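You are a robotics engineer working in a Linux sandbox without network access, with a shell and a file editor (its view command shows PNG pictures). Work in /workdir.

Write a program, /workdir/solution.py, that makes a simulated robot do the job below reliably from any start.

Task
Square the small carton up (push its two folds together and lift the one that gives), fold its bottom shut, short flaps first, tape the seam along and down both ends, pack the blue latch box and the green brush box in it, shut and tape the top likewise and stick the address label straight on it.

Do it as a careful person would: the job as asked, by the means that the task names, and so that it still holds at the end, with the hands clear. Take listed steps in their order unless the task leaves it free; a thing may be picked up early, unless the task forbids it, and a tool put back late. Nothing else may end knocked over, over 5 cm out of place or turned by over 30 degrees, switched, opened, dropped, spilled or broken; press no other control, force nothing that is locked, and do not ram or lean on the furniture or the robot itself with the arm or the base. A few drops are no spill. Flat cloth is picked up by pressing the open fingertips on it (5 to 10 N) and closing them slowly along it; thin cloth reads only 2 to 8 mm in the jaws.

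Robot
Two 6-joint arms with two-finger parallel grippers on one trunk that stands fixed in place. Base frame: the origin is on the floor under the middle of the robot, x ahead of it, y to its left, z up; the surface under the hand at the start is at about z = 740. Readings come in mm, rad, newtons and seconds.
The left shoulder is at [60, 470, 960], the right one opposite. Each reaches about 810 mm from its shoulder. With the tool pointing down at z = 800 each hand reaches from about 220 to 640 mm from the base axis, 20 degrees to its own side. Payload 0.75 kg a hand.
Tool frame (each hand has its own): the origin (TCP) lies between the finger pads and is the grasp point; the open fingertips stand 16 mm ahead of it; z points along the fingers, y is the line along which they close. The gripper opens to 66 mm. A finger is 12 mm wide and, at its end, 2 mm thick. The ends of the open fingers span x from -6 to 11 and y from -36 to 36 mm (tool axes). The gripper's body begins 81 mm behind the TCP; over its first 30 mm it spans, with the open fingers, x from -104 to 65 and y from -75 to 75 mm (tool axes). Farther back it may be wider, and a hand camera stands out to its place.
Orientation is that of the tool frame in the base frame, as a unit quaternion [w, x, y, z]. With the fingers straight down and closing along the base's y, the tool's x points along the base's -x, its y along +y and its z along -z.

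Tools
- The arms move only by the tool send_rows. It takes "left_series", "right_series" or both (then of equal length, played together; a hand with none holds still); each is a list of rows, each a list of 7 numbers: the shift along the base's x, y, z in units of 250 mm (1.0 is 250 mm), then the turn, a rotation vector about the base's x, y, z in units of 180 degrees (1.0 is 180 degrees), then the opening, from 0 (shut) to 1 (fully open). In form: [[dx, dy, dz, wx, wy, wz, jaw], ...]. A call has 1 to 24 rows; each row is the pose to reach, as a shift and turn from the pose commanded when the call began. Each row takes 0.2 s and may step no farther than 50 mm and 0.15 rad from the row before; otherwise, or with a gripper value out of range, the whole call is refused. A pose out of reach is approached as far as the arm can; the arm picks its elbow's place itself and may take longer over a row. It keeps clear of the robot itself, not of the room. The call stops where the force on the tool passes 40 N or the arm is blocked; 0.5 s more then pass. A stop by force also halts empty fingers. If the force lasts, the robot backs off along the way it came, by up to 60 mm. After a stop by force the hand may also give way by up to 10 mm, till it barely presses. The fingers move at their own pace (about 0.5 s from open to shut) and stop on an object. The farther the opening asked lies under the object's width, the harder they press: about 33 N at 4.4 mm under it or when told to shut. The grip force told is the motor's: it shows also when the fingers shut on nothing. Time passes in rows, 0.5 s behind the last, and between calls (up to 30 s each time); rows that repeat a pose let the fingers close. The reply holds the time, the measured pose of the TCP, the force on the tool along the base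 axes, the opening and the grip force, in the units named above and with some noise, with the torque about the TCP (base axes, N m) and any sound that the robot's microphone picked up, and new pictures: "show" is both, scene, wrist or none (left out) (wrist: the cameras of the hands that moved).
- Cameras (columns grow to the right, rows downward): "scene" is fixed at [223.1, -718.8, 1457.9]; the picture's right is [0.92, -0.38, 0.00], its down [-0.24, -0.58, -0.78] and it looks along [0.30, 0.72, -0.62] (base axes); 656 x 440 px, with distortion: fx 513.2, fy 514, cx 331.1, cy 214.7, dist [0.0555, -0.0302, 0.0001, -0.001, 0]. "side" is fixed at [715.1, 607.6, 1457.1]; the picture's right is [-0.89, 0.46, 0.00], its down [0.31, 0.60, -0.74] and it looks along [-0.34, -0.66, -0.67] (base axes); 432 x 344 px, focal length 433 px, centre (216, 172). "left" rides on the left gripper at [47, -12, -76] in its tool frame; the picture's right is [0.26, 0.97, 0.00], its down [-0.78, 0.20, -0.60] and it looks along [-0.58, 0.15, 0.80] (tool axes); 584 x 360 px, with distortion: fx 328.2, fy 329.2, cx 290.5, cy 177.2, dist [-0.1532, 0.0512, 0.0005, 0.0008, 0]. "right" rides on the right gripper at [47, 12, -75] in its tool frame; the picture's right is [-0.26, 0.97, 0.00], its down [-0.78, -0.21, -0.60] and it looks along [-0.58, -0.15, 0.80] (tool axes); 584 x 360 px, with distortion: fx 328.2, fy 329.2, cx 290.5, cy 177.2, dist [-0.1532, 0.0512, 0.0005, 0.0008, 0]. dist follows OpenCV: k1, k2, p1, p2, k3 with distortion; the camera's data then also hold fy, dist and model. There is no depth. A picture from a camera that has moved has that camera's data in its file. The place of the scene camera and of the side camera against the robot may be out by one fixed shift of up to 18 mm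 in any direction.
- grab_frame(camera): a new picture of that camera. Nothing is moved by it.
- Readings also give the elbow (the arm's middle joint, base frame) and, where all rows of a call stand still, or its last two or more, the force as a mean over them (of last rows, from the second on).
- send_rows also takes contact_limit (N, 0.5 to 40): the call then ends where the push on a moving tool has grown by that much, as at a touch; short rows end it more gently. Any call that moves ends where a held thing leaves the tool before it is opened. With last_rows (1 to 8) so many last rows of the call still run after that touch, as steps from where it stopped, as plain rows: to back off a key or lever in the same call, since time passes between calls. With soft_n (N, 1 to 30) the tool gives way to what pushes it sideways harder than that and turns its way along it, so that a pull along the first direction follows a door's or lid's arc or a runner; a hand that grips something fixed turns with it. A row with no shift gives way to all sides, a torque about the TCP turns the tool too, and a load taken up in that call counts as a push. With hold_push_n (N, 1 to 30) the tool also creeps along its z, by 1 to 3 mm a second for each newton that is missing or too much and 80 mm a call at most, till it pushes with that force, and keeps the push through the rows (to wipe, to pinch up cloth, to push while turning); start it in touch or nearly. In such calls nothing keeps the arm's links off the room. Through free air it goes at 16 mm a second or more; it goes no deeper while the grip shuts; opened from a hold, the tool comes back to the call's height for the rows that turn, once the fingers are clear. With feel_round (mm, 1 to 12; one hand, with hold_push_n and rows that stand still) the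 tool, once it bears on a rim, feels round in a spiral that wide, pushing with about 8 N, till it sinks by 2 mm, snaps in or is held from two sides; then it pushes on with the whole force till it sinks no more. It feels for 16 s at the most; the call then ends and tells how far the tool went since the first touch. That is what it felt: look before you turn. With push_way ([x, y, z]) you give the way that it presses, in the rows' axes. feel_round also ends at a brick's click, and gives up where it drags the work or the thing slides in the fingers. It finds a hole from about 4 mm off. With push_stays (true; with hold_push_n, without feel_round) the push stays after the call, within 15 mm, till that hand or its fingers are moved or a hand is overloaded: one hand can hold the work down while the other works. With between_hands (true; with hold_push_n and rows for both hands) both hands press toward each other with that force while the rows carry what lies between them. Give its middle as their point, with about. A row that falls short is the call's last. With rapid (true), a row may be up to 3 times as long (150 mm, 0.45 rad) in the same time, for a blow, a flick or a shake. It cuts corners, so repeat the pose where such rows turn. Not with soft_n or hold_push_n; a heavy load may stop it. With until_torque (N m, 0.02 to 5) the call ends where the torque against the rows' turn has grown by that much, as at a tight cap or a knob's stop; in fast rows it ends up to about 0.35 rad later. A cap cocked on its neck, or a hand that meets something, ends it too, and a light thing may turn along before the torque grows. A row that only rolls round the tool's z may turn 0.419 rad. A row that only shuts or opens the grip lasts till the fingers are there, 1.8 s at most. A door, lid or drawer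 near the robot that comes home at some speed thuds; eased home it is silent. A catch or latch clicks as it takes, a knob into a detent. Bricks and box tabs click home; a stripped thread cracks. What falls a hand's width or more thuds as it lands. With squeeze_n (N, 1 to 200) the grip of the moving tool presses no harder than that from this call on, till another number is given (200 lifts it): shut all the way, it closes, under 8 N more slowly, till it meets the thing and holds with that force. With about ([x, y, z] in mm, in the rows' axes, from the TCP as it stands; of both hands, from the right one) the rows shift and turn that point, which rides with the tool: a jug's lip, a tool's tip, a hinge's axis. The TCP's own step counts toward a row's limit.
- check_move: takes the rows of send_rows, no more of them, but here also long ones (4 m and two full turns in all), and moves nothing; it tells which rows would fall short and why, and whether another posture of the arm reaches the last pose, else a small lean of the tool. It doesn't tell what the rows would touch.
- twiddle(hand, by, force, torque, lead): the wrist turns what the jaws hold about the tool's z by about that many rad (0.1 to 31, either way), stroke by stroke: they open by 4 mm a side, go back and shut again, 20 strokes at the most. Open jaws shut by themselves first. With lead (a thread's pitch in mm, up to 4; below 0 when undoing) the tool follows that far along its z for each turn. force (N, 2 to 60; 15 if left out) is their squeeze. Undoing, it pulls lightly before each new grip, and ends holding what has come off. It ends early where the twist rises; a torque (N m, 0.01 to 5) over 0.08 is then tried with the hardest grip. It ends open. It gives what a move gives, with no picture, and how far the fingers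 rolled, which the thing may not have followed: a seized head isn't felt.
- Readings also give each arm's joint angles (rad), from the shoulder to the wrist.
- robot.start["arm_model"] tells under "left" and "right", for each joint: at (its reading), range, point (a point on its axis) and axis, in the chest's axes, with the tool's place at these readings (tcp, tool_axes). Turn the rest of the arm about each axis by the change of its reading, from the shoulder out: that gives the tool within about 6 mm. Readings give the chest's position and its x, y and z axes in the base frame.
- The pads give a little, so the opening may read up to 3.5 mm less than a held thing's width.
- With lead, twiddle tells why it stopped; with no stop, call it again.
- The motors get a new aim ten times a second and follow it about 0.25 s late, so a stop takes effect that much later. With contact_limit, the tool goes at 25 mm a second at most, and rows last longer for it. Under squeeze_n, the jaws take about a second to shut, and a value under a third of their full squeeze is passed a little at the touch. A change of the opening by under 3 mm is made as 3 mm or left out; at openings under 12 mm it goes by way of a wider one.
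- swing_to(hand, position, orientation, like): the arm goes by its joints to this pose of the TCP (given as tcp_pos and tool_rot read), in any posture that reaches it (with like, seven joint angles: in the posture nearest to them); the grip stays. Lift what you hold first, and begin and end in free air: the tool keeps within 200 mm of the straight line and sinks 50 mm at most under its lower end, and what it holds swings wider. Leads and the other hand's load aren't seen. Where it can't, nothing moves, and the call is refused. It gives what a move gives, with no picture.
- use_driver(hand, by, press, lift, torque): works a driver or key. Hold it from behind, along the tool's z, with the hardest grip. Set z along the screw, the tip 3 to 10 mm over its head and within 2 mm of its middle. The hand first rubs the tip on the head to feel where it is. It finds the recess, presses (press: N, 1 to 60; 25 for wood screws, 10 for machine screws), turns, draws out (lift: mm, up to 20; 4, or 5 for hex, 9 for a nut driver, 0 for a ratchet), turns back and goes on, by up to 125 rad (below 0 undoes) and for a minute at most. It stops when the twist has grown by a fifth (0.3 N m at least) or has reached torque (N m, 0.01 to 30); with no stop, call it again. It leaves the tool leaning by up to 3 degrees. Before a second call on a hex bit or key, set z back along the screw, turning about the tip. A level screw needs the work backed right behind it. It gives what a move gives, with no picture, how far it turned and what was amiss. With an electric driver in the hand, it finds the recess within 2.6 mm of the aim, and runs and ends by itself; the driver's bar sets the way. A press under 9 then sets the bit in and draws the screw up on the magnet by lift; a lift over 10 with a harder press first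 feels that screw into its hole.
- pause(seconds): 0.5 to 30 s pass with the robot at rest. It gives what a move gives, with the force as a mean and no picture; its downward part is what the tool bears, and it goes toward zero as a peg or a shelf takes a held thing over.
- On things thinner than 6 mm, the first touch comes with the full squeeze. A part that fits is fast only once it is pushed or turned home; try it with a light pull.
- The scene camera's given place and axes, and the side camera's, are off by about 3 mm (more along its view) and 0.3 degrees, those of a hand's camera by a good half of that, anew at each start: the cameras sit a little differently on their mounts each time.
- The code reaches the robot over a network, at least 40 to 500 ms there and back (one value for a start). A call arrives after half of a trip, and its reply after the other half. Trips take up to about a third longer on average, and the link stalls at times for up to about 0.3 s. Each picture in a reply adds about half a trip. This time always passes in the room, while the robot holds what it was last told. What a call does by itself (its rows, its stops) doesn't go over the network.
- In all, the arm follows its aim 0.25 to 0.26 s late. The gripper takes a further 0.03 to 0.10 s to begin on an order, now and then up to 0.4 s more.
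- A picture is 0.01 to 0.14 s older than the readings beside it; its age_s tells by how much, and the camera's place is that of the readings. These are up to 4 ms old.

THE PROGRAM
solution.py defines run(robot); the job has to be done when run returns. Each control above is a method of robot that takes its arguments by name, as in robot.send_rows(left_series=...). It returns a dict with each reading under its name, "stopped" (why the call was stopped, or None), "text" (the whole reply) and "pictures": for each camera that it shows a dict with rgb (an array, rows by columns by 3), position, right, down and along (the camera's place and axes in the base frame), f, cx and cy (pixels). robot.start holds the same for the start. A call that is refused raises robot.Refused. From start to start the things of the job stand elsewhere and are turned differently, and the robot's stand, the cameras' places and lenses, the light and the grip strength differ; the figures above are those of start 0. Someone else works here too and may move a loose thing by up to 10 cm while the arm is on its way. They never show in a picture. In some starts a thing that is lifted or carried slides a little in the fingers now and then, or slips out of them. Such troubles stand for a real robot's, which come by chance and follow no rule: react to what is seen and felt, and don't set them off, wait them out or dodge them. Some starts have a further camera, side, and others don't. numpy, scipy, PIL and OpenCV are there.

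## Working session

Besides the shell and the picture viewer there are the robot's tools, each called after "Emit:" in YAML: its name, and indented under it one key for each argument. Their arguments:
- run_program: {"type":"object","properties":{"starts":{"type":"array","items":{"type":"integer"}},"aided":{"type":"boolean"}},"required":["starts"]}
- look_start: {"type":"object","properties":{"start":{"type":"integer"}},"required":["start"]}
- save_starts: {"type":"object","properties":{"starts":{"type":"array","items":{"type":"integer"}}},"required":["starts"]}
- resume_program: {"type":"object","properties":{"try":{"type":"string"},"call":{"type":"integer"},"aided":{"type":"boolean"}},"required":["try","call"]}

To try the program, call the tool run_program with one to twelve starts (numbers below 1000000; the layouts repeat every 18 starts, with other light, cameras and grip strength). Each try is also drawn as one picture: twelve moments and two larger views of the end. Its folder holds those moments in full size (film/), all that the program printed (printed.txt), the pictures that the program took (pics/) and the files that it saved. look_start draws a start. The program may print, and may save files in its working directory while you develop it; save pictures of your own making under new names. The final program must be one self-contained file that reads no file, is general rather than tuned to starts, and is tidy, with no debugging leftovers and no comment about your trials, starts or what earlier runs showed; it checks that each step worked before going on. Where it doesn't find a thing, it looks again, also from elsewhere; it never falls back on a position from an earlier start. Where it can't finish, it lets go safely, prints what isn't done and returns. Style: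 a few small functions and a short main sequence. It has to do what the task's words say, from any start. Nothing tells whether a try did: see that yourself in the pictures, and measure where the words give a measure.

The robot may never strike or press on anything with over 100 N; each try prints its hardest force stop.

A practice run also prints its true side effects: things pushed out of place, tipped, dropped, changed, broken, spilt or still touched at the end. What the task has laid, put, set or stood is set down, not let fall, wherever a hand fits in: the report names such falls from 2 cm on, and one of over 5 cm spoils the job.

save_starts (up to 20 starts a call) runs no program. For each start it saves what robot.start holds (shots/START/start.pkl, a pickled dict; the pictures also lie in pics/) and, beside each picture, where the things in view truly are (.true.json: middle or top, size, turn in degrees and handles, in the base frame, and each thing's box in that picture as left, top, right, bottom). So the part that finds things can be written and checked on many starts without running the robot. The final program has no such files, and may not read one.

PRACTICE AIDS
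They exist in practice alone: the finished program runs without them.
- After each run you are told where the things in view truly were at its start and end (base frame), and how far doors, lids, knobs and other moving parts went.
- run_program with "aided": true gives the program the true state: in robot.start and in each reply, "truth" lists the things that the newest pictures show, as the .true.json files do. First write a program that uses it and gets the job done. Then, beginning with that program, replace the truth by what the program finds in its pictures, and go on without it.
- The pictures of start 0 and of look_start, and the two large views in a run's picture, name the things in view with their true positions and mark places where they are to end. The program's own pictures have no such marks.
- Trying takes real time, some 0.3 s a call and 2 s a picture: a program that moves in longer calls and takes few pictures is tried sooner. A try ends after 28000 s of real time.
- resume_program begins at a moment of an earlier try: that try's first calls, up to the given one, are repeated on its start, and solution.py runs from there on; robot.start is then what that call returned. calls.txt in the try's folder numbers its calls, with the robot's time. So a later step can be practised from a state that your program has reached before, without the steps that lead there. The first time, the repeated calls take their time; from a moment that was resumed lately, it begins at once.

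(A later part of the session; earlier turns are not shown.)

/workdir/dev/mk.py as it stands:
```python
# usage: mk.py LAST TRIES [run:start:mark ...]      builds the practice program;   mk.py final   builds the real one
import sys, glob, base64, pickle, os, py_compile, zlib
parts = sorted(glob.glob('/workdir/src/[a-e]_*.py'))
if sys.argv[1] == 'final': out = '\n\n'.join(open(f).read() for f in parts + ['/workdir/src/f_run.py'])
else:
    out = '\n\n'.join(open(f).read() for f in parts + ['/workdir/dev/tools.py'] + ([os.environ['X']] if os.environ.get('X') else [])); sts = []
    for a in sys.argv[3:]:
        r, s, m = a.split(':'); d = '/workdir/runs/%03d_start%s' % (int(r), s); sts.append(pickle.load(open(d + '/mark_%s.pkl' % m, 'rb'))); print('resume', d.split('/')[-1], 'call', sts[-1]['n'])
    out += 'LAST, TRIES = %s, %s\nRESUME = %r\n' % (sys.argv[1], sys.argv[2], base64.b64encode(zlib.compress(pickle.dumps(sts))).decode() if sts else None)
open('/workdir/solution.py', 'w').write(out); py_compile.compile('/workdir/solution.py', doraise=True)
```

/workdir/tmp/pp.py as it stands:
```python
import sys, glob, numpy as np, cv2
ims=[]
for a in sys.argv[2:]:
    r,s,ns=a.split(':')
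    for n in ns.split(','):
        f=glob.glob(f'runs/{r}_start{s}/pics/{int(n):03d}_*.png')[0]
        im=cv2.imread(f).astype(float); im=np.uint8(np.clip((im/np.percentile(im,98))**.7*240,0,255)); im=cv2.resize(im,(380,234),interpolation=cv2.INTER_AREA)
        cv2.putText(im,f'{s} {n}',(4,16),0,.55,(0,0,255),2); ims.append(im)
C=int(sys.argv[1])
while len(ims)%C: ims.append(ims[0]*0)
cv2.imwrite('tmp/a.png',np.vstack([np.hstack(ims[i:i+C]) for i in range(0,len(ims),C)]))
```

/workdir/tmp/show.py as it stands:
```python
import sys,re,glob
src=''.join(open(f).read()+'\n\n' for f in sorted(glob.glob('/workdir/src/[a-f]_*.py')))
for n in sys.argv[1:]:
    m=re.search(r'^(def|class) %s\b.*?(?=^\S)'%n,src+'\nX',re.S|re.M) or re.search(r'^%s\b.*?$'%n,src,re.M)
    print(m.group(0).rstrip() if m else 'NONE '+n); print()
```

```bash
cd /workdir; cat > tmp/cast.py <<'E'
import sys, glob, json, numpy as np, cv2
C = {'table': (-0.27, 0.13), 'grey': (-0.08, -0.03), 'tan': (0.11, -0.25), 'blue': (-0.62, 0.48),'green': (-0.65, -0.33), 'yellow': (0.16, -0.95), 'orange': (0.33, -0.7)}
def modes(t, n=3):
    H, xe, ye = np.histogram2d(t[:,0], t[:,1], bins=(np.arange(-1,1,.01),)*2); H = cv2.GaussianBlur(H,(0,0),2); out=[]
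    for _ in range(n):
        i,j = np.unravel_index(H.argmax(), H.shape); out.append((round(xe[i]+.005,2), round(ye[j]+.005,2), int(H[i,j]*25))); H[max(0,i-9):i+10, max(0,j-9):j+10]=0
    return [tuple(map(float,o)) for o in out]
for d in sorted(glob.glob('runs/066_start*')):
    for hand in ('left','right'):
        fs = sorted(glob.glob(f'{d}/pics/*_{hand}.png'))[1:9]; T=[]
        for f in fs:
            rgb = cv2.GaussianBlur(np.float32(cv2.imread(f)[...,::-1])+8,(0,0),.8); t=np.log(rgb[...,::2]/rgb[...,1:2]); T.append(t[rgb[...,1]>70][::7])
        print(d[-3:], hand, modes(np.vstack(T)))
E
python3 tmp/cast.py; python3 tmp/pp.py 4 066:225:76,91,98,117,124,136,140 066:222:375,394,399,414,416,418,423,429,431
```

```text
217 left [(-0.25, 0.13, 34753.0), (0.08, -0.27, 30379.0), (-0.08, -0.03, 9903.0)]
217 right [(-0.2, 0.09, 40029.0), (0.13, -0.31, 37679.0), (-0.11, -0.03, 12675.0)]
218 left [(-0.17, 0.04, 32583.0), (-0.03, -0.07, 18781.0), (0.16, -0.36, 9487.0)]
218 right [(-0.18, 0.05, 40170.0), (0.14, -0.35, 38397.0), (-0.02, -0.11, 10755.0)]
219 left [(-0.14, 0.08, 52333.0), (0.18, -0.32, 31332.0), (-0.01, -0.02, 12294.0)]
219 right [(-0.14, 0.08, 45141.0), (0.18, -0.32, 37887.0), (-0.0, -0.05, 10583.0)]
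220 left [(-0.21, 0.12, 45039.0), (-0.12, -0.0, 18935.0), (0.12, -0.28, 10992.0)]
220 right [(0.1, -0.26, 44522.0), (-0.23, 0.14, 37398.0), (-0.14, 0.02, 10569.0)]
221 left [(-0.17, 0.09, 39567.0), (0.16, -0.32, 25723.0), (-0.08, -0.03, 7100.0)]
221 right [(0.15, -0.31, 39380.0), (-0.18, 0.09, 39203.0), (-0.09, -0.02, 12836.0)]
222 left [(0.12, -0.26, 33054.0), (-0.21, 0.15, 28909.0), (-0.07, 0.04, 19195.0)]
222 right [(0.12, -0.26, 40826.0), (-0.22, 0.14, 33999.0), (-0.05, -0.02, 14227.0)]
223 left [(-0.2, 0.13, 42791.0), (0.12, -0.26, 26260.0), (-0.07, 0.02, 14008.0)]
223 right [(0.11, -0.26, 35708.0), (-0.23, 0.15, 28666.0), (-0.05, -0.02, 10209.0)]
224 left [(-0.17, 0.08, 42626.0), (0.16, -0.33, 33385.0), (-0.08, -0.04, 8340.0)]
224 right [(0.16, -0.33, 37806.0), (-0.16, 0.08, 37008.0), (-0.0, -0.09, 13040.0)]
225 left [(-0.14, 0.07, 48253.0), (0.19, -0.34, 23183.0), (-0.04, -0.06, 9673.0)]
225 right [(0.2, -0.36, 46519.0), (-0.12, 0.04, 38570.0), (0.04, -0.12, 13743.0)]
226 left [(-0.2, 0.11, 52577.0), (-0.11, -0.01, 16438.0), (0.12, -0.29, 13862.0)]
226 right [(0.12, -0.32, 42284.0), (-0.2, 0.08, 41695.0), (-0.12, -0.03, 9669.0)]
227 left [(-0.23, 0.18, 34743.0), (0.09, -0.21, 31238.0), (-0.14, 0.07, 11515.0)]
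227 right [(0.12, -0.26, 42793.0), (-0.21, 0.14, 34337.0), (-0.04, -0.03, 10684.0)]
228 left [(-0.08, 0.04, 46385.0), (0.25, -0.36, 21874.0), (0.06, -0.08, 10735.0)]
228 right [(0.14, -0.3, 39063.0), (-0.19, 0.1, 38305.0), (-0.03, -0.07, 6430.0)]
```

View /workdir/tmp/a.png

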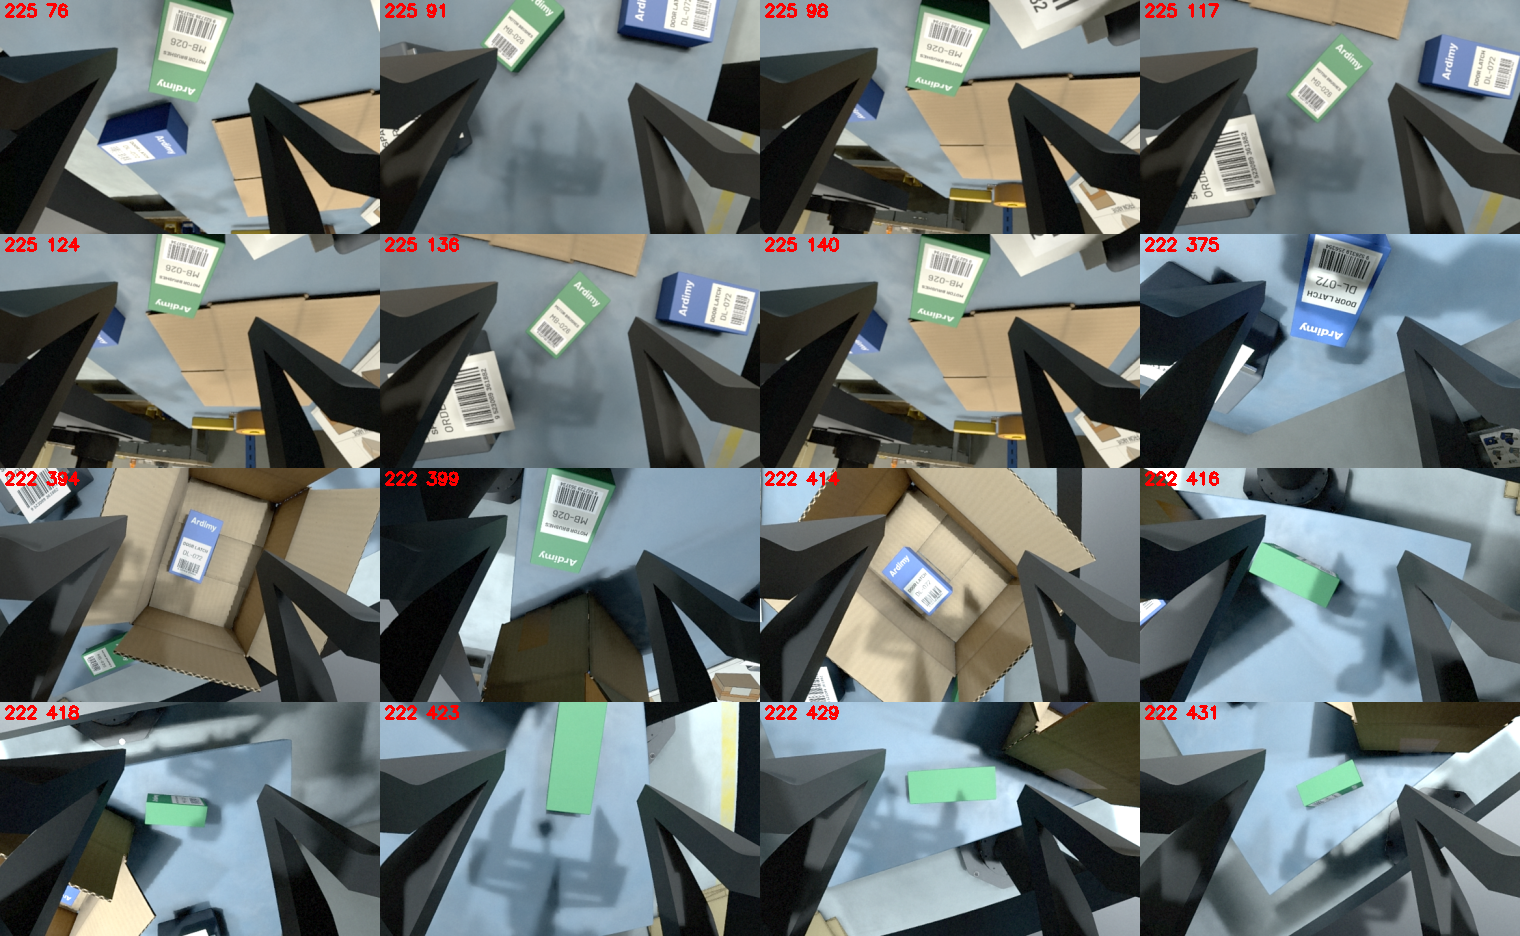

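```bash
cd /workdir; sed -n 1,215p src/e_job.py; sed -n '/^LEAN/,+3p' src/d_plan.py; python3 tmp/show.py box_pose hover_pose lid_pose plan_grip
```

```text
# ---------------------------------------------------------------- the boxes

def free_box(b, box, room):
    """Slides a box under the left fingertips, if that gives the open hand more room than it has. False if not."""
    box, lean, spot, gained = plan_freeing(b, box)
    if gained < room + 5:
        return False
    b.travel({'left': lid_pose(box, lean, 70)}, {'left': LID_GAP / SPAN})
    b.trim('left')
    b.move({'left': lid_pose(box, lean)}, 8, push={'left': -8 * Z})
    b.move({'left': moved(lid_pose(spot, lean), 5 * unit(spot.centre - box.centre))}, 5)
    b.shift({'left': 70 * Z}, 10, push={'left': 0 * Z})
    locate(b, ['left'], spot)
    return True


def reach_box(b, kind):
    """Brings the open left hand over a box; gives the box headed as it will be held, and the hand's lean."""
    def hover(box):
        grips.append(plan_grip(b, box))
        return hover_pose(*grips[-1])

    grips = []
    box = approach(b, 'left', b.found[kind.name], hover)
    planned, lean = grips[-1]
    return box.to((*box.centre[:2], nearest(box.heading, planned.heading))), lean


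def take_box(b, kind):
    """Lifts a box with the left hand; gives it headed as it is held, and the hand's lean."""
    if b.tries:
        locate(b, ['left'], b.found[kind.name])
    check(b.found[CARTON].kind is LYING or b.things[CARTON].distance(b.found[kind.name].centre) > 0, f'the {kind.name} is out of reach')
    box, lean = reach_box(b, kind)
    for _ in range(2):
        room = min(grip_margins(b, box, lean))
        if room < 4 + 3 * b.tries and free_box(b, box, room):
            box, lean = reach_box(b, kind)
    b.move({'left': box_pose(box, lean, 35)}, 20)
    check(b.left.miss[2] < 12, f'something is in the way to the {kind.name}')
    b.trim('left')
    b.move({'left': box_pose(box, lean)}, 12)
    check(2 * box.half[2] - 6 < b.grip('left', 0) < 2 * box.half[1] + 3, f'the {kind.name} is not in the fingers')
    note(b, box)
    b.take_up('left', kind.name)
    b.shift({'left': 60 * Z}, 15)
    return box, lean


def set_box(b, lean, height, spot, cant=0.):
    """Lowers the box from a height onto a spot, lets go of it and comes up again."""
    def over(up):
        return {'left': box_pose(spot, lean, up, cant)}

    arm = b.left
    b.travel(over(height))
    b.move(over(0.6 * height))
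    b.trim('left')
    b.move(over(12), 15)
    b.move(over(-1), 4)
    check(arm.gap > 2 * spot.half[2] - 6 and arm.miss[2] < 20, f'the {spot.kind.name} has not got to its place')
    b.release('left', (arm.gap + 7) / SPAN)
    b.move(over(25), 8)
    b.move(over(height), 20)
    note(b, spot)


def park(b, box, lean):
    set_box(b, lean, 70, plan_parking(b, box, lean))


def make_room(b):
    """Chooses where to work, and moves the boxes out of the way."""
    b.work, b.packing = plan_work(b)
    traffic = traffic_of(b)
    for kind in sorted(SEATS, key=lambda kind: -b.found[kind.name].centre[1]):
        if min(parking_margins(b, *plan_grip(b, b.found[kind.name]), traffic)) < 12:
            park(b, *take_box(b, kind))
    b.home('left')


def packed(b, kind):
    """Looks into the carton; gives the box if it lies there."""
    carton, colour = b.found[CARTON], kind.colours.split('/')[0]
    inside = kind._replace(colours=colour + ' table white/tan orange', shape=lambda: kind.shape() + 2 * BOARD * Z)
    spot = seat(carton, kind)[0]
    views = look(b, ['left'], spot.centre, 330)
    box, seen = recognise(views, made(inside, spot.place))
    if seen and agreement(views, colour + '/tan', solids_of(box))[0] > 0.6 and carton.distance(box.points()) < 0:
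        return box
    return None


def centre_box(b, box, kind):
    """Slides a packed box along the floor to the middle, out of the way of the short flaps."""
    def over(along, up):
        return {'left': box_pose(spot.block((along, aside, 0), spot.half), LEAN, up, cant)}

    spot, cant = seat(b.found[CARTON], kind)
    off, aside = np.clip(spot.local(box.centre)[:2], (-20, -4), (20, 4))
    jaw = (2 * spot.half[1] + 12) / SPAN
    b.travel(over(off / 2, 185), {'left': jaw})
    b.move(over(off / 2, 110))
    b.trim('left')
    b.move(over(off / 2, 2), 12)
    b.grip('left', 0)
    b.move(over(-off / 2, 2), 3)
    b.grip('left', jaw)
    b.move(over(-off / 2, 185), 15)


def pack(b, kind):
    carton = b.found[CARTON]
    b.home('right')
    if not (b.tries and packed(b, kind)):
        box, lean = take_box(b, kind)
        if lean != LEAN:
            park(b, box, lean)
            box, lean = take_box(b, kind)
        set_box(b, lean, 185, *seat(carton, kind))
    for _ in range(3):
        box = packed(b, kind)
        check(box, f'the {kind.name} does not lie in the carton')
        if np.abs(carton.local(box.points())[:, 0]).max() < 54:
            break
        centre_box(b, box, kind)
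    b.things.pop(kind.name, None)


# ---------------------------------------------------------------- squaring the carton up

def drag(b):
    """Slides and turns the flat carton under the right fingertips to where both hands can work on it."""
    def pressing(there, up=9):
        return tip(there.at(75, 0, up), tilt(bearing(carton.centre - SHOULDER['right']) + there.heading - carton.heading, 0))

    for enough in (12, 10, 8, 6, 3, 0):
        carton = locate(b, ['right'], b.found[CARTON])
        margin = min(squaring_margins(b, carton))
        if carton.angles[0] > RISEN or margin > enough:
            return carton
        goal, reachable = plan_squaring(b, carton)
        if margin > reachable - 16 + enough:
            return carton
        way = [pressing(there) for there in plan_sliding(b, carton, goal)]
        b.travel({'right': pressing(carton, 50)})
        b.move({'right': way[0]}, 8, push={'right': -9 * Z})
        for leg in zip(way, way[1:]):
            lag = 9 * flat(bearing(leg[1][0] - leg[0][0]))
            b.move({'right': [moved(pose, lag) for pose in leg]}, 8)
        b.shift({'right': 40 * Z}, 10, push={'right': 0 * Z})
        note(b, goal)
    raise Failed('the carton does not slide to where the hands can square it up')


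def keep_level(b, level, finger=FOLD_FINGER, within=0.7):
    for _ in range(3):
        off = level - b.right.where(finger)[2]
        if abs(off) > within:
            b.shift({'right': 0.9 * off * Z}, 5)


def raise_fold(b, carton, higher):
    """Pushes the two folds together and lifts the one that gives, until the walls stand. False if it does not give."""
    def both(angle, out=0., up=0., left=0.):
        return {'left': stop_pose(carton, out, left), 'right': fold_pose(carton, angle, out, up)}

    def pushing(force, down=4):
        return {'left': force * carton.along - down * Z, 'right': -force * carton.along}

    start = carton.angles[0] if carton.angles[0] > RISEN else 2
    b.travel(both(start, 14, 70, 80), {'left': 0, 'right': 1})
    b.move(both(start, 12, 8, 15))
    b.trim(*HANDS)
    if start == 2:
        b.move(both(0, 12, -BOARD), 5, push={'left': -4 * Z, 'right': -8 * Z})
        level = b.right.where(FOLD_FINGER)[2] + 8.7 + higher
        b.move(both(2, 6, level - TABLE - 8.7), 5, push=pushing(0))
        keep_level(b, level)
        b.shift({h: 6 * SIDE[h] * carton.along for h in HANDS}, 4, push=pushing(8))
        keep_level(b, level)
        b.shift({h: 0 * Z for h in HANDS}, push=pushing(20))
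        keep_level(b, level)
        b.move(both(13), 4)
    else:
        b.move(both(start, 12, -8), 8)
        b.move(both(start, 0, -8), 4, push=pushing(4))
    for angle in range(30, 91, 15):
        if angle > start + 5:
            b.move(both(angle, 0, -4), 8, push=pushing(6))
        if angle == 45 and np.linalg.norm(b.right.where(FOLD_FINGER) - b.left.where()) > 362:
            b.move(both(2, 2, 0), 8, push=pushing(4))
            b.move(both(2, 20, 30, 30), push=pushing(0, 0))
            return False
    return True


def bend_walls(b, carton):
    """Pushes the walls past square and holds them down there, so that they spring back to square."""
    b.move({'right': fold_pose(carton, 90, 0, -4, 10)}, 8, push={'right': -14 * Z - 2 * carton.along})
    b.shift({'left': 40 * Z - 30 * carton.along}, push={'left': 0 * Z})
    note(b, bent(carton, 90))
    b.home('left')
    b.move({'right': [fold_pose(carton, angle, lean=8) for angle in (100, 110, 120)]}, 8, push={'right': -10 * Z})
    b.move({'right': bend_pose(carton, 122, -33)}, 4, push={'right': -12 * Z})
    low = bend_pose(carton, 135, -40)
    b.move({'right': low}, 5, push={'right': -8 * Z})
    keep_level(b, (low[0] + low[1] @ TOP_FINGER)[2], TOP_FINGER, 2)
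    b.wait(6)
    b.move({'right': [bend_pose(carton, *p) for p in ((120, -25), (105, 0), (90, 20, 20))]}, 6, push={'right': 0 * Z})
    b.shift({'right': 45 * Z})


def square_up(b):
    for higher in (0, 2, -2, 4, -3.5, 1, 0):
LEAN = 12                                                # of the hand that packs a box
LID_GAP = 14                                             # of the fingers that slide a box
SEATS = {BLUE: 35, GREEN: -35}                           # across the carton; the short flaps swing past the boxes' ends

def box_pose(box, lean=LEAN, up=0., cant=0.):
    """The left hand on a box, its body leaned along the box; cant tips both across, about the box's lower edge."""
    pose = tip(box.at(0, 0, 18 - box.half[2]), leaning(box.along, lean, box.across))
    return moved(swung(pose, box.at(0, np.sign(cant) * box.half[1], -box.half[2]), rot(box.along, cant)), up * Z)

def hover_pose(box, lean):
    """Drawn back from a box so that the camera has all of it in view."""
    p, R = box_pose(box, lean)
    return p + R @ (10, 0, -75), R

def lid_pose(box, lean, up=0.):
    """The left fingertips on the middle of a box's top."""
    return box_pose(box, lean, 2 * box.half[2] - 18 + up)

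def plan_grip(b, box):
    """The box headed to the end toward which the hand leans, and how far it leans."""
    return best(ways_round(box), lambda grip: grip_margins(b, *grip), 8)[0]
```

```bash
cd /workdir; cat dev/x_thin.py; sed -n '/^def begin/,$p' dev/tools.py | head -70; python3 tmp/show.py let_go; cat src/f_run.py | head -8; grep -n "JOB = " -A6 src/e_job.py; X=dev/x_thin.py python3 dev/mk.py 2 4
```

```text
_hold_gun = hold_gun
def hold_gun(b, grip):
    _hold_gun(b, grip)
    if grip is not GRIP and not DRY: log('   GAUGE tcp', grip[0], 'rot', -np.degrees(rotvec(grip[1] @ GRIP[1].T)))
def run(robot):
    b, first = begin(robot)
    try:
        for i in range(first, len(JOB)):
            if i > first: mark(b, str(i), i)
            if DRY: robot.tag = str(i)
            for b.tries in range(4):
                try: JOB[i][1](b); break
                except (Failed, ValueError, b.robot.Refused) as e:
                    log('FAILED', JOB[i][0], ':', e); print('FAILED', JOB[i][0], ':', e)
                    for _ in range(3):
                        try: let_go(b); break
                        except (Failed, b.robot.Refused) as e: log('LET GO FAILED', e)
                    if b.tries == 3: print('NOT DONE'); return
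        b.home(*HANDS); mark(b, str(i + 1), i + 1); log('DONE'); print('DONE')
    except Exception:
        log(traceback.format_exc()); print(traceback.format_exc())
        if DRY: raise
def begin(robot):
    global B0
    spy(); rec = Rec(robot)
    if not RESUME: b = B0 = rec.body = Body(rec); return b, 0
    p = robot.start['left_tcp_pos'] + robot.start['right_tcp_pos'] if isinstance(robot.start['left_tcp_pos'], list) else np.r_[robot.start['left_tcp_pos'], robot.start['right_tcp_pos']]
    sts = pickle.loads(zlib.decompress(base64.b64decode(RESUME)))
    st = min(sts, key=lambda s: np.abs(np.r_[s['arms']['left']['reading'][0], s['arms']['right']['reading'][0]] - p).sum())
    b = B0 = rec.body = Body.__new__(Body); b.robot, b.heard, b.arm = rec, '', {}
    for h in HANDS: b.arm[h] = Arm.__new__(Arm); b.arm[h].__dict__.update(st['arms'][h]); setattr(b, h, b.arm[h])
    b.things, b.found = ({k: unpack_thing(d) for k, d in st[n].items()} for n in ('things', 'found'))
    b.fallen = {k: unpack_thing(d) for k, d in st.get('fallen', {}).items()}; [a.drop() for a in b.arm.values()]
    b.__dict__.update(st['other']); b.__dict__.update({k: unpack_thing(d) for k, d in st['places'].items()}); rec.n = st['n']; rec.truth = {**st['truth'], **rec.truth}
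    return b, st['step']
def run(robot):
    b, first = begin(robot)
    try:
        for i in range(first, min(LAST + 1, len(JOB))):
            if i > first: b.wait(.5); mark(b, str(i), i)
            if DRY: robot.tag = str(i)
            for b.tries in range(TRIES):
                try: JOB[i][1](b); break
                except Failed as e:
                    log('FAILED', JOB[i][0], ':', e)
                    if not DRY: b.robot.grab_frame(camera='scene')
                    for _ in range(3):
                        try: let_go(b); break
                        except Failed as e: log('LET GO FAILED', e)
                    if b.tries == TRIES - 1: return
            if i == 0: log('cal', *[np.degrees(a.offset) for a in b.arm.values()], b.front, b.edge)
            if i == 1: log('plan', b.work.place, b.packing.place)
            if not DRY: b.robot.grab_frame(camera='scene')
        b.wait(.5); mark(b, str(i + 1), i + 1); log('DONE')
    except Exception:
        log(traceback.format_exc())
        if DRY: raise
def let_go(b):
    """Stops pushing, sets down what the hands hold and takes them clear."""
    b.shift({h: 0 * Z for h in HANDS}, push={h: 0 * Z for h in HANDS})
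    for hand, arm in b.arm.items():
        if not arm.holds:
            b.release(hand, min(1, (arm.gap + 12) / SPAN))
            b.move({hand: moved(arm.goal, 50 * Z - 40 * arm.goal[1][:, 2])}, 15, push={hand: 0 * Z})
            b.home(hand)
    for hand, arm in b.arm.items():
        if arm.holds:
            put_back(b, hand)
            b.home(hand)

def attempt(b, name, step):
    """Does a step; after a failure the hands let go, and it is tried anew."""
    for b.tries in range(4):
        try:
            step(b)
            return True
        except (Failed, ValueError, b.robot.Refused) as trouble:
            print(f'Trying to {name}: {trouble}.')
697:JOB = (('find the things', survey),
698-       ('make room', make_room),
699-       ('square the carton up', square_up),
700-       ('stand it on its head', stand_up),
701-       ('open the bottom out', lambda b: splay(b, b.work)),
702-       ('fold the bottom shut', shut),
703-       ('tape the bottom', tape),
```

Emit:
run_program:
  starts: [225]
  aided: true

```text
start 225: the program ran to its end; ended at 1421 s after 569 calls; force stops 0; side effects: none; picture: runs/067_start225/film.png
truly, at the start (base frame, mm): small carton middle [545.0, -159.0, 742.0], turned -91.0 degrees; blue latch box middle [340.0, -35.0, 760.0], turned -87.0 degrees; small carton inside top [500.0, -158.0, 818.0], turned -91.0 degrees; green brush box middle [430.0, 59.0, 756.0], turned 145.0 degrees; address label middle [579.0, 115.0, 815.0], turned -65.0 degrees; small carton back bottom flap middle [453.0, -307.0, 751.0], turned to 0.0 degrees (shut 90.0, open 0.0); small carton front bottom flap middle [456.0, -157.0, 742.0], turned to 0.0 degrees (shut 90.0, open 0.0); small carton left bottom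 flap middle [461.0, -122.0, 748.0], turned to 0.0 degrees (shut 90.0, open 0.0); label feeder middle [603.0, 126.0, 777.0], turned -65.0 degrees; small carton right bottom flap middle [456.0, -342.0, 744.0], turned to -0.0 degrees (shut 90.0, open 0.0); small carton back wall middle [542.0, -308.0, 751.0], turned to 178.0 degrees (shut 90.0, open 0.0); small carton left wall middle [546.0, -123.0, 748.0], turned to 2.0 degrees (shut 90.0, open 0.0); small carton right wall middle [541.0, -344.0, 744.0], turned to 2.0 degrees (shut 90.0, open 0.0); small carton back top flap middle [631.0, -310.0, 751.0], turned to 0.0 degrees (shut 90.0, open 0.0); small carton left top flap middle [631.0, -125.0, 748.0], turned to 0.0 degrees (shut 90.0, open 0.0); small carton front top flap middle [634.0, -160.0, 742.0], turned to 0.0 degrees (shut 90.0, open 0.0)
truly, at the end (base frame, mm): small carton middle [345.0, -153.0, 793.0], turned 135.0 degrees; blue latch box middle [421.0, -72.0, 767.0], turned -136.0 degrees; small carton inside top [399.0, -99.0, 748.0], turned 135.0 degrees; green brush box middle [370.0, -121.0, 763.0], turned 44.0 degrees; address label middle [427.0, -74.0, 845.0], turned -134.0 degrees; small carton front top flap middle [372.0, -126.0, 843.0], turned to 90.2 degrees (shut 90.0, open 0.0); small carton left top flap middle [448.0, -150.0, 836.0], turned to 94.7 degrees (shut 90.0, open 0.0); small carton left wall middle [476.0, -176.0, 792.0], turned to 88.0 degrees (shut 90.0, open 0.0); small carton back top flap middle [423.0, -67.0, 843.0], turned to 90.4 degrees (shut 90.0, open 0.0); small carton front bottom flap middle [372.0, -126.0, 742.0], turned to 89.9 degrees (shut 90.0, open 0.0); yellow tape gun middle [503.0, -549.0, 769.0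], turned -6.0 degrees; small carton left bottom flap middle [448.0, -150.0, 746.0], turned to 89.7 degrees (shut 90.0, open 0.0); small carton back wall middle [450.0, -41.0, 792.0], turned to 92.0 degrees (shut 90.0, open 0.0); small carton back bottom flap middle [423.0, -68.0, 742.0], turned to 89.9 degrees (shut 90.0, open 0.0)
truly, parts that move: small carton back bottom flap turns from 90 (shut) to 0 (open) degrees: 0 at the start, -68.2 to 90.4 on the way, 89.9 at the end; small carton front bottom flap turns from 90 (shut) to 0 (open) degrees: 0 at the start, -66.1 to 90.4 on the way, 89.9 at the end; small carton left bottom flap turns from 90 (shut) to 0 (open) degrees: 0 at the start, 0 to 163.3 on the way, 89.7 at the end; small carton right bottom flap turns from 90 (shut) to 0 (open) degrees: -0 at the start, -4.9 to 161.9 on the way, 89.7 at the end; small carton back wall turns from 90 (shut) to 0 (open) degrees: 178 at the start, 45 to 178 on the way, 92 at the end; small carton left wall turns from 90 (shut) to 0 (open) degrees: 2 at the start, 2 to 135 on the way, 88 at the end; small carton right wall turns from 90 (shut) to 0 (open) degrees: 2 at the start, 2 to 135 on the way, 88 at the end; small carton back top flap turns from 90 (shut) to 0 (open) degrees: 0 at the start, -66.8 to 90.5 on the way, 90.4 at the end
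FAILED pack the green box : the green box is not in the fingers
DONE
```

```bash
cd /workdir; grep -n -E "take_box|reach_box|approach|free_box|set_box|FAILED|let_go|SEE (green|blue)" runs/067_start225/log.txt | cut -c1-190 | head -90; cat runs/066_start225/pics/098_left.json | head -50 | tr -d '\n ' | cut -c1-600; ls runs/067_start225
```

```text
34:   SEE blue box guess (344 -34 0) -> [338.6 -34.7   4.1]  True 0.94 2723 ('true', [340.0, -35.0, 760.0], -87.0, 0)
35:   SEE blue box guess (344 -46 63) -> [361.7 -55.6  90.9]  False 0.18 1099 ('true', [340.0, -35.0, 760.0], -87.0, 0)
36:   SEE blue box guess (344 -34 171) -> [338.6 -34.7 184.1]  True 0.94 2730 ('true', [340.0, -35.0, 760.0], -87.0, 0)
37:   SEE green box guess (428 62 54) -> [428.2  59.9  55.6]  True 0.93 2296 ('true', [430.0, 59.0, 756.0], 145.0, 0)
38:   SEE green box guess (428 62 63) -> [428.2  59.9  55.6]  True 0.93 2317 ('true', [430.0, 59.0, 756.0], 145.0, 0)
39:   SEE green box guess (416 74 126) -> [401.1  55.2 144.4]  False 0.15 1071 ('true', [430.0, 59.0, 756.0], 145.0, 0)
41:#53 174s t approach:838 L(442 80 824) e(-1 -1 -5) F(6 -5 0) g66 w2 b[0 0 0 0] t[0 ? 0 ?] C(545 -159 742) h-91
42:   SEE green box guess (428 60 56) -> [428.2  60.3  55.9]  True 0.94 231 ('true', [430.0, 59.0, 756.0], 145.0, 0)
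43:#57 178s m take_box:1382 L(427 60 793) e(-1 0 0) F(-6 4 0) g66 w2 b[0 0 0 0] t[0 ? 0 ?] C(545 -159 742) h-91
44:#58 180s m take_box:1385 L(429 61 760) e(0 1 2) F(-7 5 0) g66 w2 b[0 0 0 0] t[0 ? 0 ?] C(545 -159 742) h-91
45:#59 182s g take_box:1386 L(428 60 761) e(0 0 3) F(-2 2 0) g43 w2 b[0 0 0 0] t[0 ? 0 ?] C(545 -159 742) h-91
46:#60 184s m take_box:1389 L(428 62 816) e(0 1 -2) F(0 -1 -2) g43 w2 b[0 0 0 0] t[0 ? 0 ?] C(545 -159 742) h-91
47:#61 190s t set_box:1399 L(467 200 827) e(-1 0 -1) F(0 0 0) g43 w2 b[0 0 0 0] t[0 ? 0 ?] C(545 -159 742) h-91
48:#62 191s m set_box:1400 L(467 200 800) e(-1 0 0) F(-5 2 -1) g43 w2 b[0 0 0 0] t[0 ? 0 ?] C(545 -159 742) h-91
49:#63 193s m set_box:1402 L(466 200 768) e(-2 0 -2) F(1 -2 -1) g43 w2 b[0 0 0 0] t[0 ? 0 ?] C(545 -159 742) h-91
50:#64 195s m set_box:1403 L(468 200 761) e(0 0 3) F(-4 2 3) g43 w2 b[0 0 0 0] t[0 ? 0 ?] C(545 -159 742) h-91
51:#65 196s g set_box:1405 L(468 200 760) e(1 0 3) F(-4 2 1) g50 w2 b[0 0 0 0] t[0 ? 0 ?] C(545 -159 742) h-91
52:#66 198s m set_box:1406 L(468 200 781) e(0 0 -2) F(6 -2 0) g50 w2 b[0 0 0 0] t[0 ? 0 ?] C(545 -159 742) h-91
53:#67 200s m set_box:1407 L(468 200 826) e(0 0 -2) F(6 -4 -1) g50 w2 b[0 0 0 0] t[0 ? 0 ?] C(545 -159 742) h-91
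54:#69 208s t approach:838 L(313 -36 827) e(0 1 -2) F(0 -2 0) g66 w2 b[0 0 0 0] t[0 ? 0 ?] C(545 -159 742) h-91
55:   SEE blue box guess (339 -35 184) -> [337.6 -35.5 183.6]  True 0.97 245 ('true', [340.0, -35.0, 760.0], -87.0, 0)
56:#74 214s m take_box:1382 L(338 -35 795) e(0 0 2) F(4 -7 0) g66 w2 b[0 0 0 0] t[0 ? 0 ?] C(545 -159 742) h-91
57:#75 216s m take_box:1385 L(337 -34 757) e(0 1 -1) F(0 1 0) g66 w2 b[0 0 0 0] t[0 ? 0 ?] C(545 -159 742) h-91
58:#76 218s g take_box:1386 L(338 -35 758) e(0 0 0) F(-2 4 0) g49 w2 b[0 0 0 0] t[0 ? 0 ?] C(545 -159 742) h-91
59:#77 220s m take_box:1389 L(337 -35 816) e(0 1 -2) F(2 -5 -1) g49 w2 b[0 0 0 0] t[0 ? 0 ?] C(545 -159 742) h-91
60:#79 230s t set_box:1399 L(332 217 826) e(-1 2 -2) F(-4 2 -3) g48 w2 b[0 0 0 0] t[? 0 ? 0] C(545 -159 742) h-91
61:#80 231s m set_box:1400 L(332 215 799) e(-1 0 -1) F(0 1 -1) g48 w2 b[0 0 0 0] t[? 0 ? 0] C(545 -159 742) h-91
62:#81 233s m set_box:1402 L(333 215 767) e(0 0 -3) F(-1 2 -2) g48 w2 b[0 0 0 0] t[? 0 ? 0] C(545 -159 742) h-91
63:#82 235s m set_box:1403 L(334 214 758) e(1 -1 1) F(-3 1 1) g48 w2 b[0 0 0 0] t[? 0 ? 0] C(545 -159 742) h-91
64:#83 237s g set_box:1405 L(334 214 758) e(1 -1 1) F(-2 3 -1) g55 w2 b[0 0 0 0] t[? 0 ? 0] C(545 -159 742) h-91
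65:#84 239s m set_box:1406 L(335 212 782) e(2 -2 -1) F(3 -4 -1) g55 w2 b[0 0 0 0] t[? 0 ? 0] C(545 -159 742) h-91
66:#85 240s m set_box:1407 L(334 215 827) e(1 0 -1) F(2 -1 -1) g55 w2 b[0 0 0 0] t[? 0 ? 0] C(545 -159 742) h-91
161:#202 527s t approach:838 R(544 -568 892) e(1 -1 -4) F(3 -1 0) g66 w88 b[93 92 ? ?] t[0 ? ? ?] c(389 -100 866) h136 z-1
249:#323 847s t approach:838 L(305 217 829) e(-2 2 0) F(-2 3 0) g66 w88 b[90 90 90 90] t[0 0 -36 -35] c(360 -34 792) h136 z+1
250:   SEE blue box guess (333 215 180) -> [334.2 213.5 179.8]  True 0.99 252 ('true', [337.0, 214.0, 760.0], -90.0, 0)
251:#326 850s m take_box:1382 L(333 214 791) e(-1 0 -2) F(-3 3 -1) g66 w88 b[90 90 90 90] t[0 0 -36 -35] c(360 -34 792) h136 z+1
252:#327 852s m take_box:1385 L(333 215 756) e(-1 1 -2) F(-2 2 -1) g66 w88 b[90 90 90 90] t[0 0 -36 -35] c(360 -34 792) h136 z+1
253:#328 854s g take_box:1386 L(333 214 756) e(-1 1 -2) F(0 2 -1) g48 w88 b[90 90 90 90] t[0 0 -36 -35] c(360 -34 792) h136 z+1
254:#329 856s m take_box:1389 L(334 214 814) e(0 0 -4) F(2 -1 -3) g48 w88 b[90 90 90 90] t[0 0 -36 -35] c(360 -34 792) h136 z+1
255:#331 864s t set_box:1399 L(378 -12 952) e(-2 0 -3) F(-4 6 -3) g48 w88 b[90 90 90 90] t[0 0 -36 -35] c(360 -34 792) h136 z+1
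256:#332 866s m set_box:1400 L(378 -12 875) e(-2 0 -5) F(-2 2 -3) g48 w88 b[90 90 90 90] t[0 0 -36 -35] c(360 -34 792) h136 z+1
257:#336 872s m set_box:1402 L(380 -12 784) e(0 0 2) F(1 0 0) g48 w88 b[90 90 90 90] t[0 0 -36 -35] c(360 -34 792) h136 z+1
258:#337 874s m set_box:1403 L(380 -11 770) e(0 0 1) F(0 2 -2) g48 w88 b[90 90 90 90] t[0 0 -36 -35] c(360 -34 792) h136 z+1
259:#338 876s g set_box:1405 L(381 -11 770) e(0 1 2) F(0 2 -1) g56 w88 b[90 90 90 90] t[0 0 -36 -35] c(360 -34 792) h136 z+1
260:#339 878s m set_box:1406 L(381 -13 797) e(0 -2 2) F(2 -2 -2) g55 w88 b[90 90 90 90] t[0 0 -36 -35] c(360 -34 792) h136 z+1
261:#340 880s m set_box:1407 L(379 -11 956) e(-1 0 1) F(-4 6 -5) g55 w88 b[90 90 90 90] t[0 0 -36 -35] c(360 -34 792) h136 z+1
263:   SEE blue box guess (383 -9 135) -> [382.  -13.6 134. ]  True 0.97 259 ('true', [382.0, -13.0, 767.0], -136.0, 0)
266:#345 896s t approach:838 L(479 223 827) e(-2 1 -2) F(1 0 0) g64 w88 b[90 90 90 90] t[0 0 -36 -35] c(360 -34 792) h136 z+1
267:   SEE green box guess (468 200 60) -> [467.3 200.5  60.3]  True 0.96 231 ('true', [469.0, 198.0, 756.0], 149.0, 0)
268:#350 902s m take_box:1382 L(467 201 791) e(0 0 -2) F(3 -2 -1) g64 w88 b[90 90 90 90] t[? 0 -36 -35] c(360 -34 792) h136 z+1
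269:#352 905s m take_box:1385 L(470 200 772) e(3 -1 14) F(-4 4 18) g66 w88 b[90 90 90 90] t[? 0 -36 -35] c(360 -34 792) h136 z+1
270:#353 907s g take_box:1386 L(471 199 766) e(3 -2 8) F(-4 4 1) g0 w88 b[90 90 90 90] t[? 0 -36 -35] c(360 -34 792) h136 z+1
271:FAILED pack the green box : the green box is not in the fingers
272:#354 908s m let_go:2028 L(471 199 766) e(3 -2 8) F(-4 2 1) g0 R(311 -370 997) e(1 0 -3) F(0 0 0) g66 w88 b[90 90 90 90] t[? 0 -36 -35] c(360 -34 792) h136 z+1
273:#355 910s g let_go:2031 L(470 199 765) e(3 -1 7) F(-1 1 2) g12 w88 b[90 90 90 90] t[? 0 -36 -35] c(360 -34 792) h136 z+1
274:#356 912s m let_go:2032 L(471 210 844) e(-1 2 -3) F(2 -1 -1) g12 w88 b[90 90 90 90] t[0 0 -36 -35] c(360 -34 792) h136 z+1
275:#357 917s t let_go:2033 L(308 370 997) e(-2 0 -3) F(-1 0 -1) g66 w88 b[90 90 90 ?] t[0 0 -36 -35] c(360 -34 792) h136 z+1
276:#358 918s g let_go:2031 R(311 -370 997) e(1 0 -3) F(0 1 0) g66 w88 b[90 90 90 ?] t[0 0 -36 -35] c(360 -34 792) h136 z+1
277:#359 920s m let_go:2032 R(303 -374 1086) e(0 -1 -3) F(0 -1 0) g66 w88 b[? 90 ? ?] t[0 0 -36 -35] c(360 -34 792) h136 z+1
278:#360 923s t let_go:2033 R(311 -370 996) e(1 0 -4) F(2 2 1) g66 w88 b[90 90 90 ?] t[0 0 -36 -35] c(360 -34 792) h136 z+1
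281:   SEE green box guess (334 -58 135) -> [334.  -58.4 135.2]  False -0.96 0 ('true', [413.0, 188.0, 756.0], 148.0, 0)
282:   SEE green box guess (184 -158 158) -> [ 180.1 -163.5  136.8]  False 0.91 77 ('true', [413.0, 188.0, 756.0], 148.0, 0)
284:   SEE green box guess (467 201 60) -> [467.3 200.5  60.3]  False -0.86 0 ('true', [413.0, 188.0, 756.0], 148.0, 0)
285:   SEE green box guess (407 191 60) -> [412.4 190.4  58.5]  True 0.92 308 ('true', [413.0, 188.0, 756.0], 148.0, 0)
286:#367 938s t approach:838 L(415 196 829) e(0 1 -4) F(2 0 -1) g66 w88 b[90 90 90 90] t[0 0 -36 -35] c(360 -34 792) h136 z+1
287:   SEE green box guess (412 190 59) -> [411.7 188.7  58.2]  True 0.97 203 ('true', [413.0, 188.0, 756.0], 148.0, 0)
288:#372 944s m take_box:1382 L(409 189 794) e(-2 0 1) F(0 0 -1) g66 w88 b[90 90 90 90] t[? 0 -36 -35] c(360 -34 792) h136 z+1
289:#374 948s m take_box:1385 L(410 189 760) e(-1 0 2) F(-2 1 0) g66 w88 b[90 90 90 90] t[? 0 -36 -35] c(360 -34 792) h136 z+1
290:#375 949s g take_box:1386 L(411 189 760) e(-1 0 2) F(-2 1 0) g43 w88 b[90 90 90 90] t[? 0 -36 -35] c(360 -34 792) h136 z+1
291:#376 951s m take_box:1389 L(410 190 817) e(-2 2 -1) F(-2 2 -1) g43 w88 b[90 90 90 90] t[? 0 -36 -35] c(360 -34 792) h136 z+1
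292:#377 953s t set_box:1399 L(437 230 826) e(-1 0 -2) F(6 -3 -1) g43 w88 b[90 90 90 90] t[0 0 -36 -35] c(360 -34 792) h136 z+1
293:#378 955s m set_box:1400 L(434 231 798) e(-4 1 -2) F(-5 3 -1) g43 w88 b[90 90 90 90] t[0 0 -36 -35] c(360 -34 792) h136 z+1
294:#381 959s m set_box:1402 L(436 230 769) e(-2 0 -1) F(-4 1 -1) g43 w88 b[90 90 90 90] t[0 0 -36 -35] c(360 -34 792) h136 z+1
295:#382 961s m set_box:1403 L(438 230 760) e(0 0 3) F(1 0 0) g43 w88 b[90 90 90 90] t[0 0 -36 -35] c(360 -34 792) h136 z+1
296:#383 963s g set_box:1405 L(438 230 760) e(0 0 3) F(1 0 1) g50 w88 b[90 90 90 90] t[0 0 -36 -35] c(360 -34 792) h136 z+1
297:#384 965s m set_box:1406 L(439 229 782) e(1 -1 -1) F(-1 1 -2) g50 w88 b[90 90 90 90] t[0 0 -36 -35] c(360 -34 792) h136 z+1
298:#385 966s m set_box:1407 L(440 229 827) e(2 -1 -1) F(2 -1 0) g50 w88 b[90 90 90 90] t[0 0 -36 -35] c(360 -34 792) h136 z+1
300:   SEE green box guess (438 230 240) -> [438.6 230.7 239.7]  True 0.96 252 ('true', [440.0, 229.0, 756.0], 150.0, 0)
301:#388 973s t approach:838 L(425 209 827) e(-1 1 -3) F(-2 2 -2) g66 w88 b[90 90 90 90] t[0 0 -36 -35] c(360 -34 792) h136 z+1
302:   SEE green box guess (439 231 240) -> [438.2 228.8 240. ]  True 0.97 231 ('true', [440.0, 229.0, 756.0], 150.0, 0)
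303:#391 976s m take_box:1382 L(437 229 791) e(-1 0 -2) F(-1 0 -1) g66 w88 b[90 90 90 90] t[0 0 -36 -35] c(360 -34 792) h136 z+1
304:#393 979s m take_box:1385 L(437 229 755) e(-1 0 -3) F(-3 2 -1) g66 w88 b[90 90 90 90] t[0 0 -36 -35] c(360 -34 792) h136 z+1
305:#394 981s g take_box:1386 L(437 228 755) e(-1 -1 -3) F(-3 3 0) g43 w88 b[90 90 90 90] t[0 0 -36 -35] c(360 -34 792) h136 z+1
306:#395 983s m take_box:1389 L(436 229 813) e(-2 0 -5) F(4 -4 -1) g43 w88 b[90 90 90 90] t[0 0 -36 -35] c(360 -34 792) h136 z+1
307:#397 992s t set_box:1399 L(337 -56 950) e(0 0 -4) F(3 -5 0) g43 w88 b[90 90 90 90] t[0 0 -36 -35] c(360 -34 792) h136 z+1
308:#398 993s m set_box:1400 L(337 -55 878) e(0 0 -2) F(0 -1 -1) g43 w88 b[90 90 90 90] t[0 0 -36 -35] c(360 -34 792) h136 z+1
309:#400 997s m set_box:1402 L(336 -55 777) e(-1 0 -5) F(-1 2 -1) g43 w88 b[90 90 90 90] t[0 0 -36 -35] c(360 -34 792) h136 z+1
310:#401 999s m set_box:1403 L(334 -57 769) e(-3 -2 1) F(-1 0 1) g43 w88 b[90 90 90 90] t[0 0 -36 -35] c(360 -34 792) h136 z+1
311:#402 1001s g set_box:1405 L(335 -57 769) e(-2 -2 1) F(-1 1 0) g50 w88 b[90 90 90 90] t[0 0 -36 -35] c(361 -33 792) h136 z+1
312:#403 1003s m set_box:1406 L(336 -55 790) e(-1 0 -4) F(1 -3 -2) g50 w88 b[90 90 90 90] t[0 0 -36 -35] c(361 -33 792) h136 z+1
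{"position":[530.4,123.0,886.3],"right":[0.9719,-0.2074,-0.1114],"down":[-0.0112,-0.5132,0.8582],"along":[-0.2352,-0.8328,-0.5011],"f":328.2,"cx":290.5,"cy":177.2,"fy":329.2,"dist":[-0.1532,0.0512,0.0005,0.0008,0],"model":"radial","age_s":0.034}
calls.pkl
calls.txt
film
film.png
log.txt
mark_1.pkl
mark_10.pkl
mark_11.pkl
mark_12.pkl
mark_13.pkl
mark_14.pkl
mark_15.pkl
mark_16.pkl
mark_2.pkl
mark_3.pkl
mark_4.pkl
mark_5.pkl
mark_6.pkl
mark_7.pkl
mark_8.pkl
mark_9.pkl
pics
printed.txt
solution.py
```

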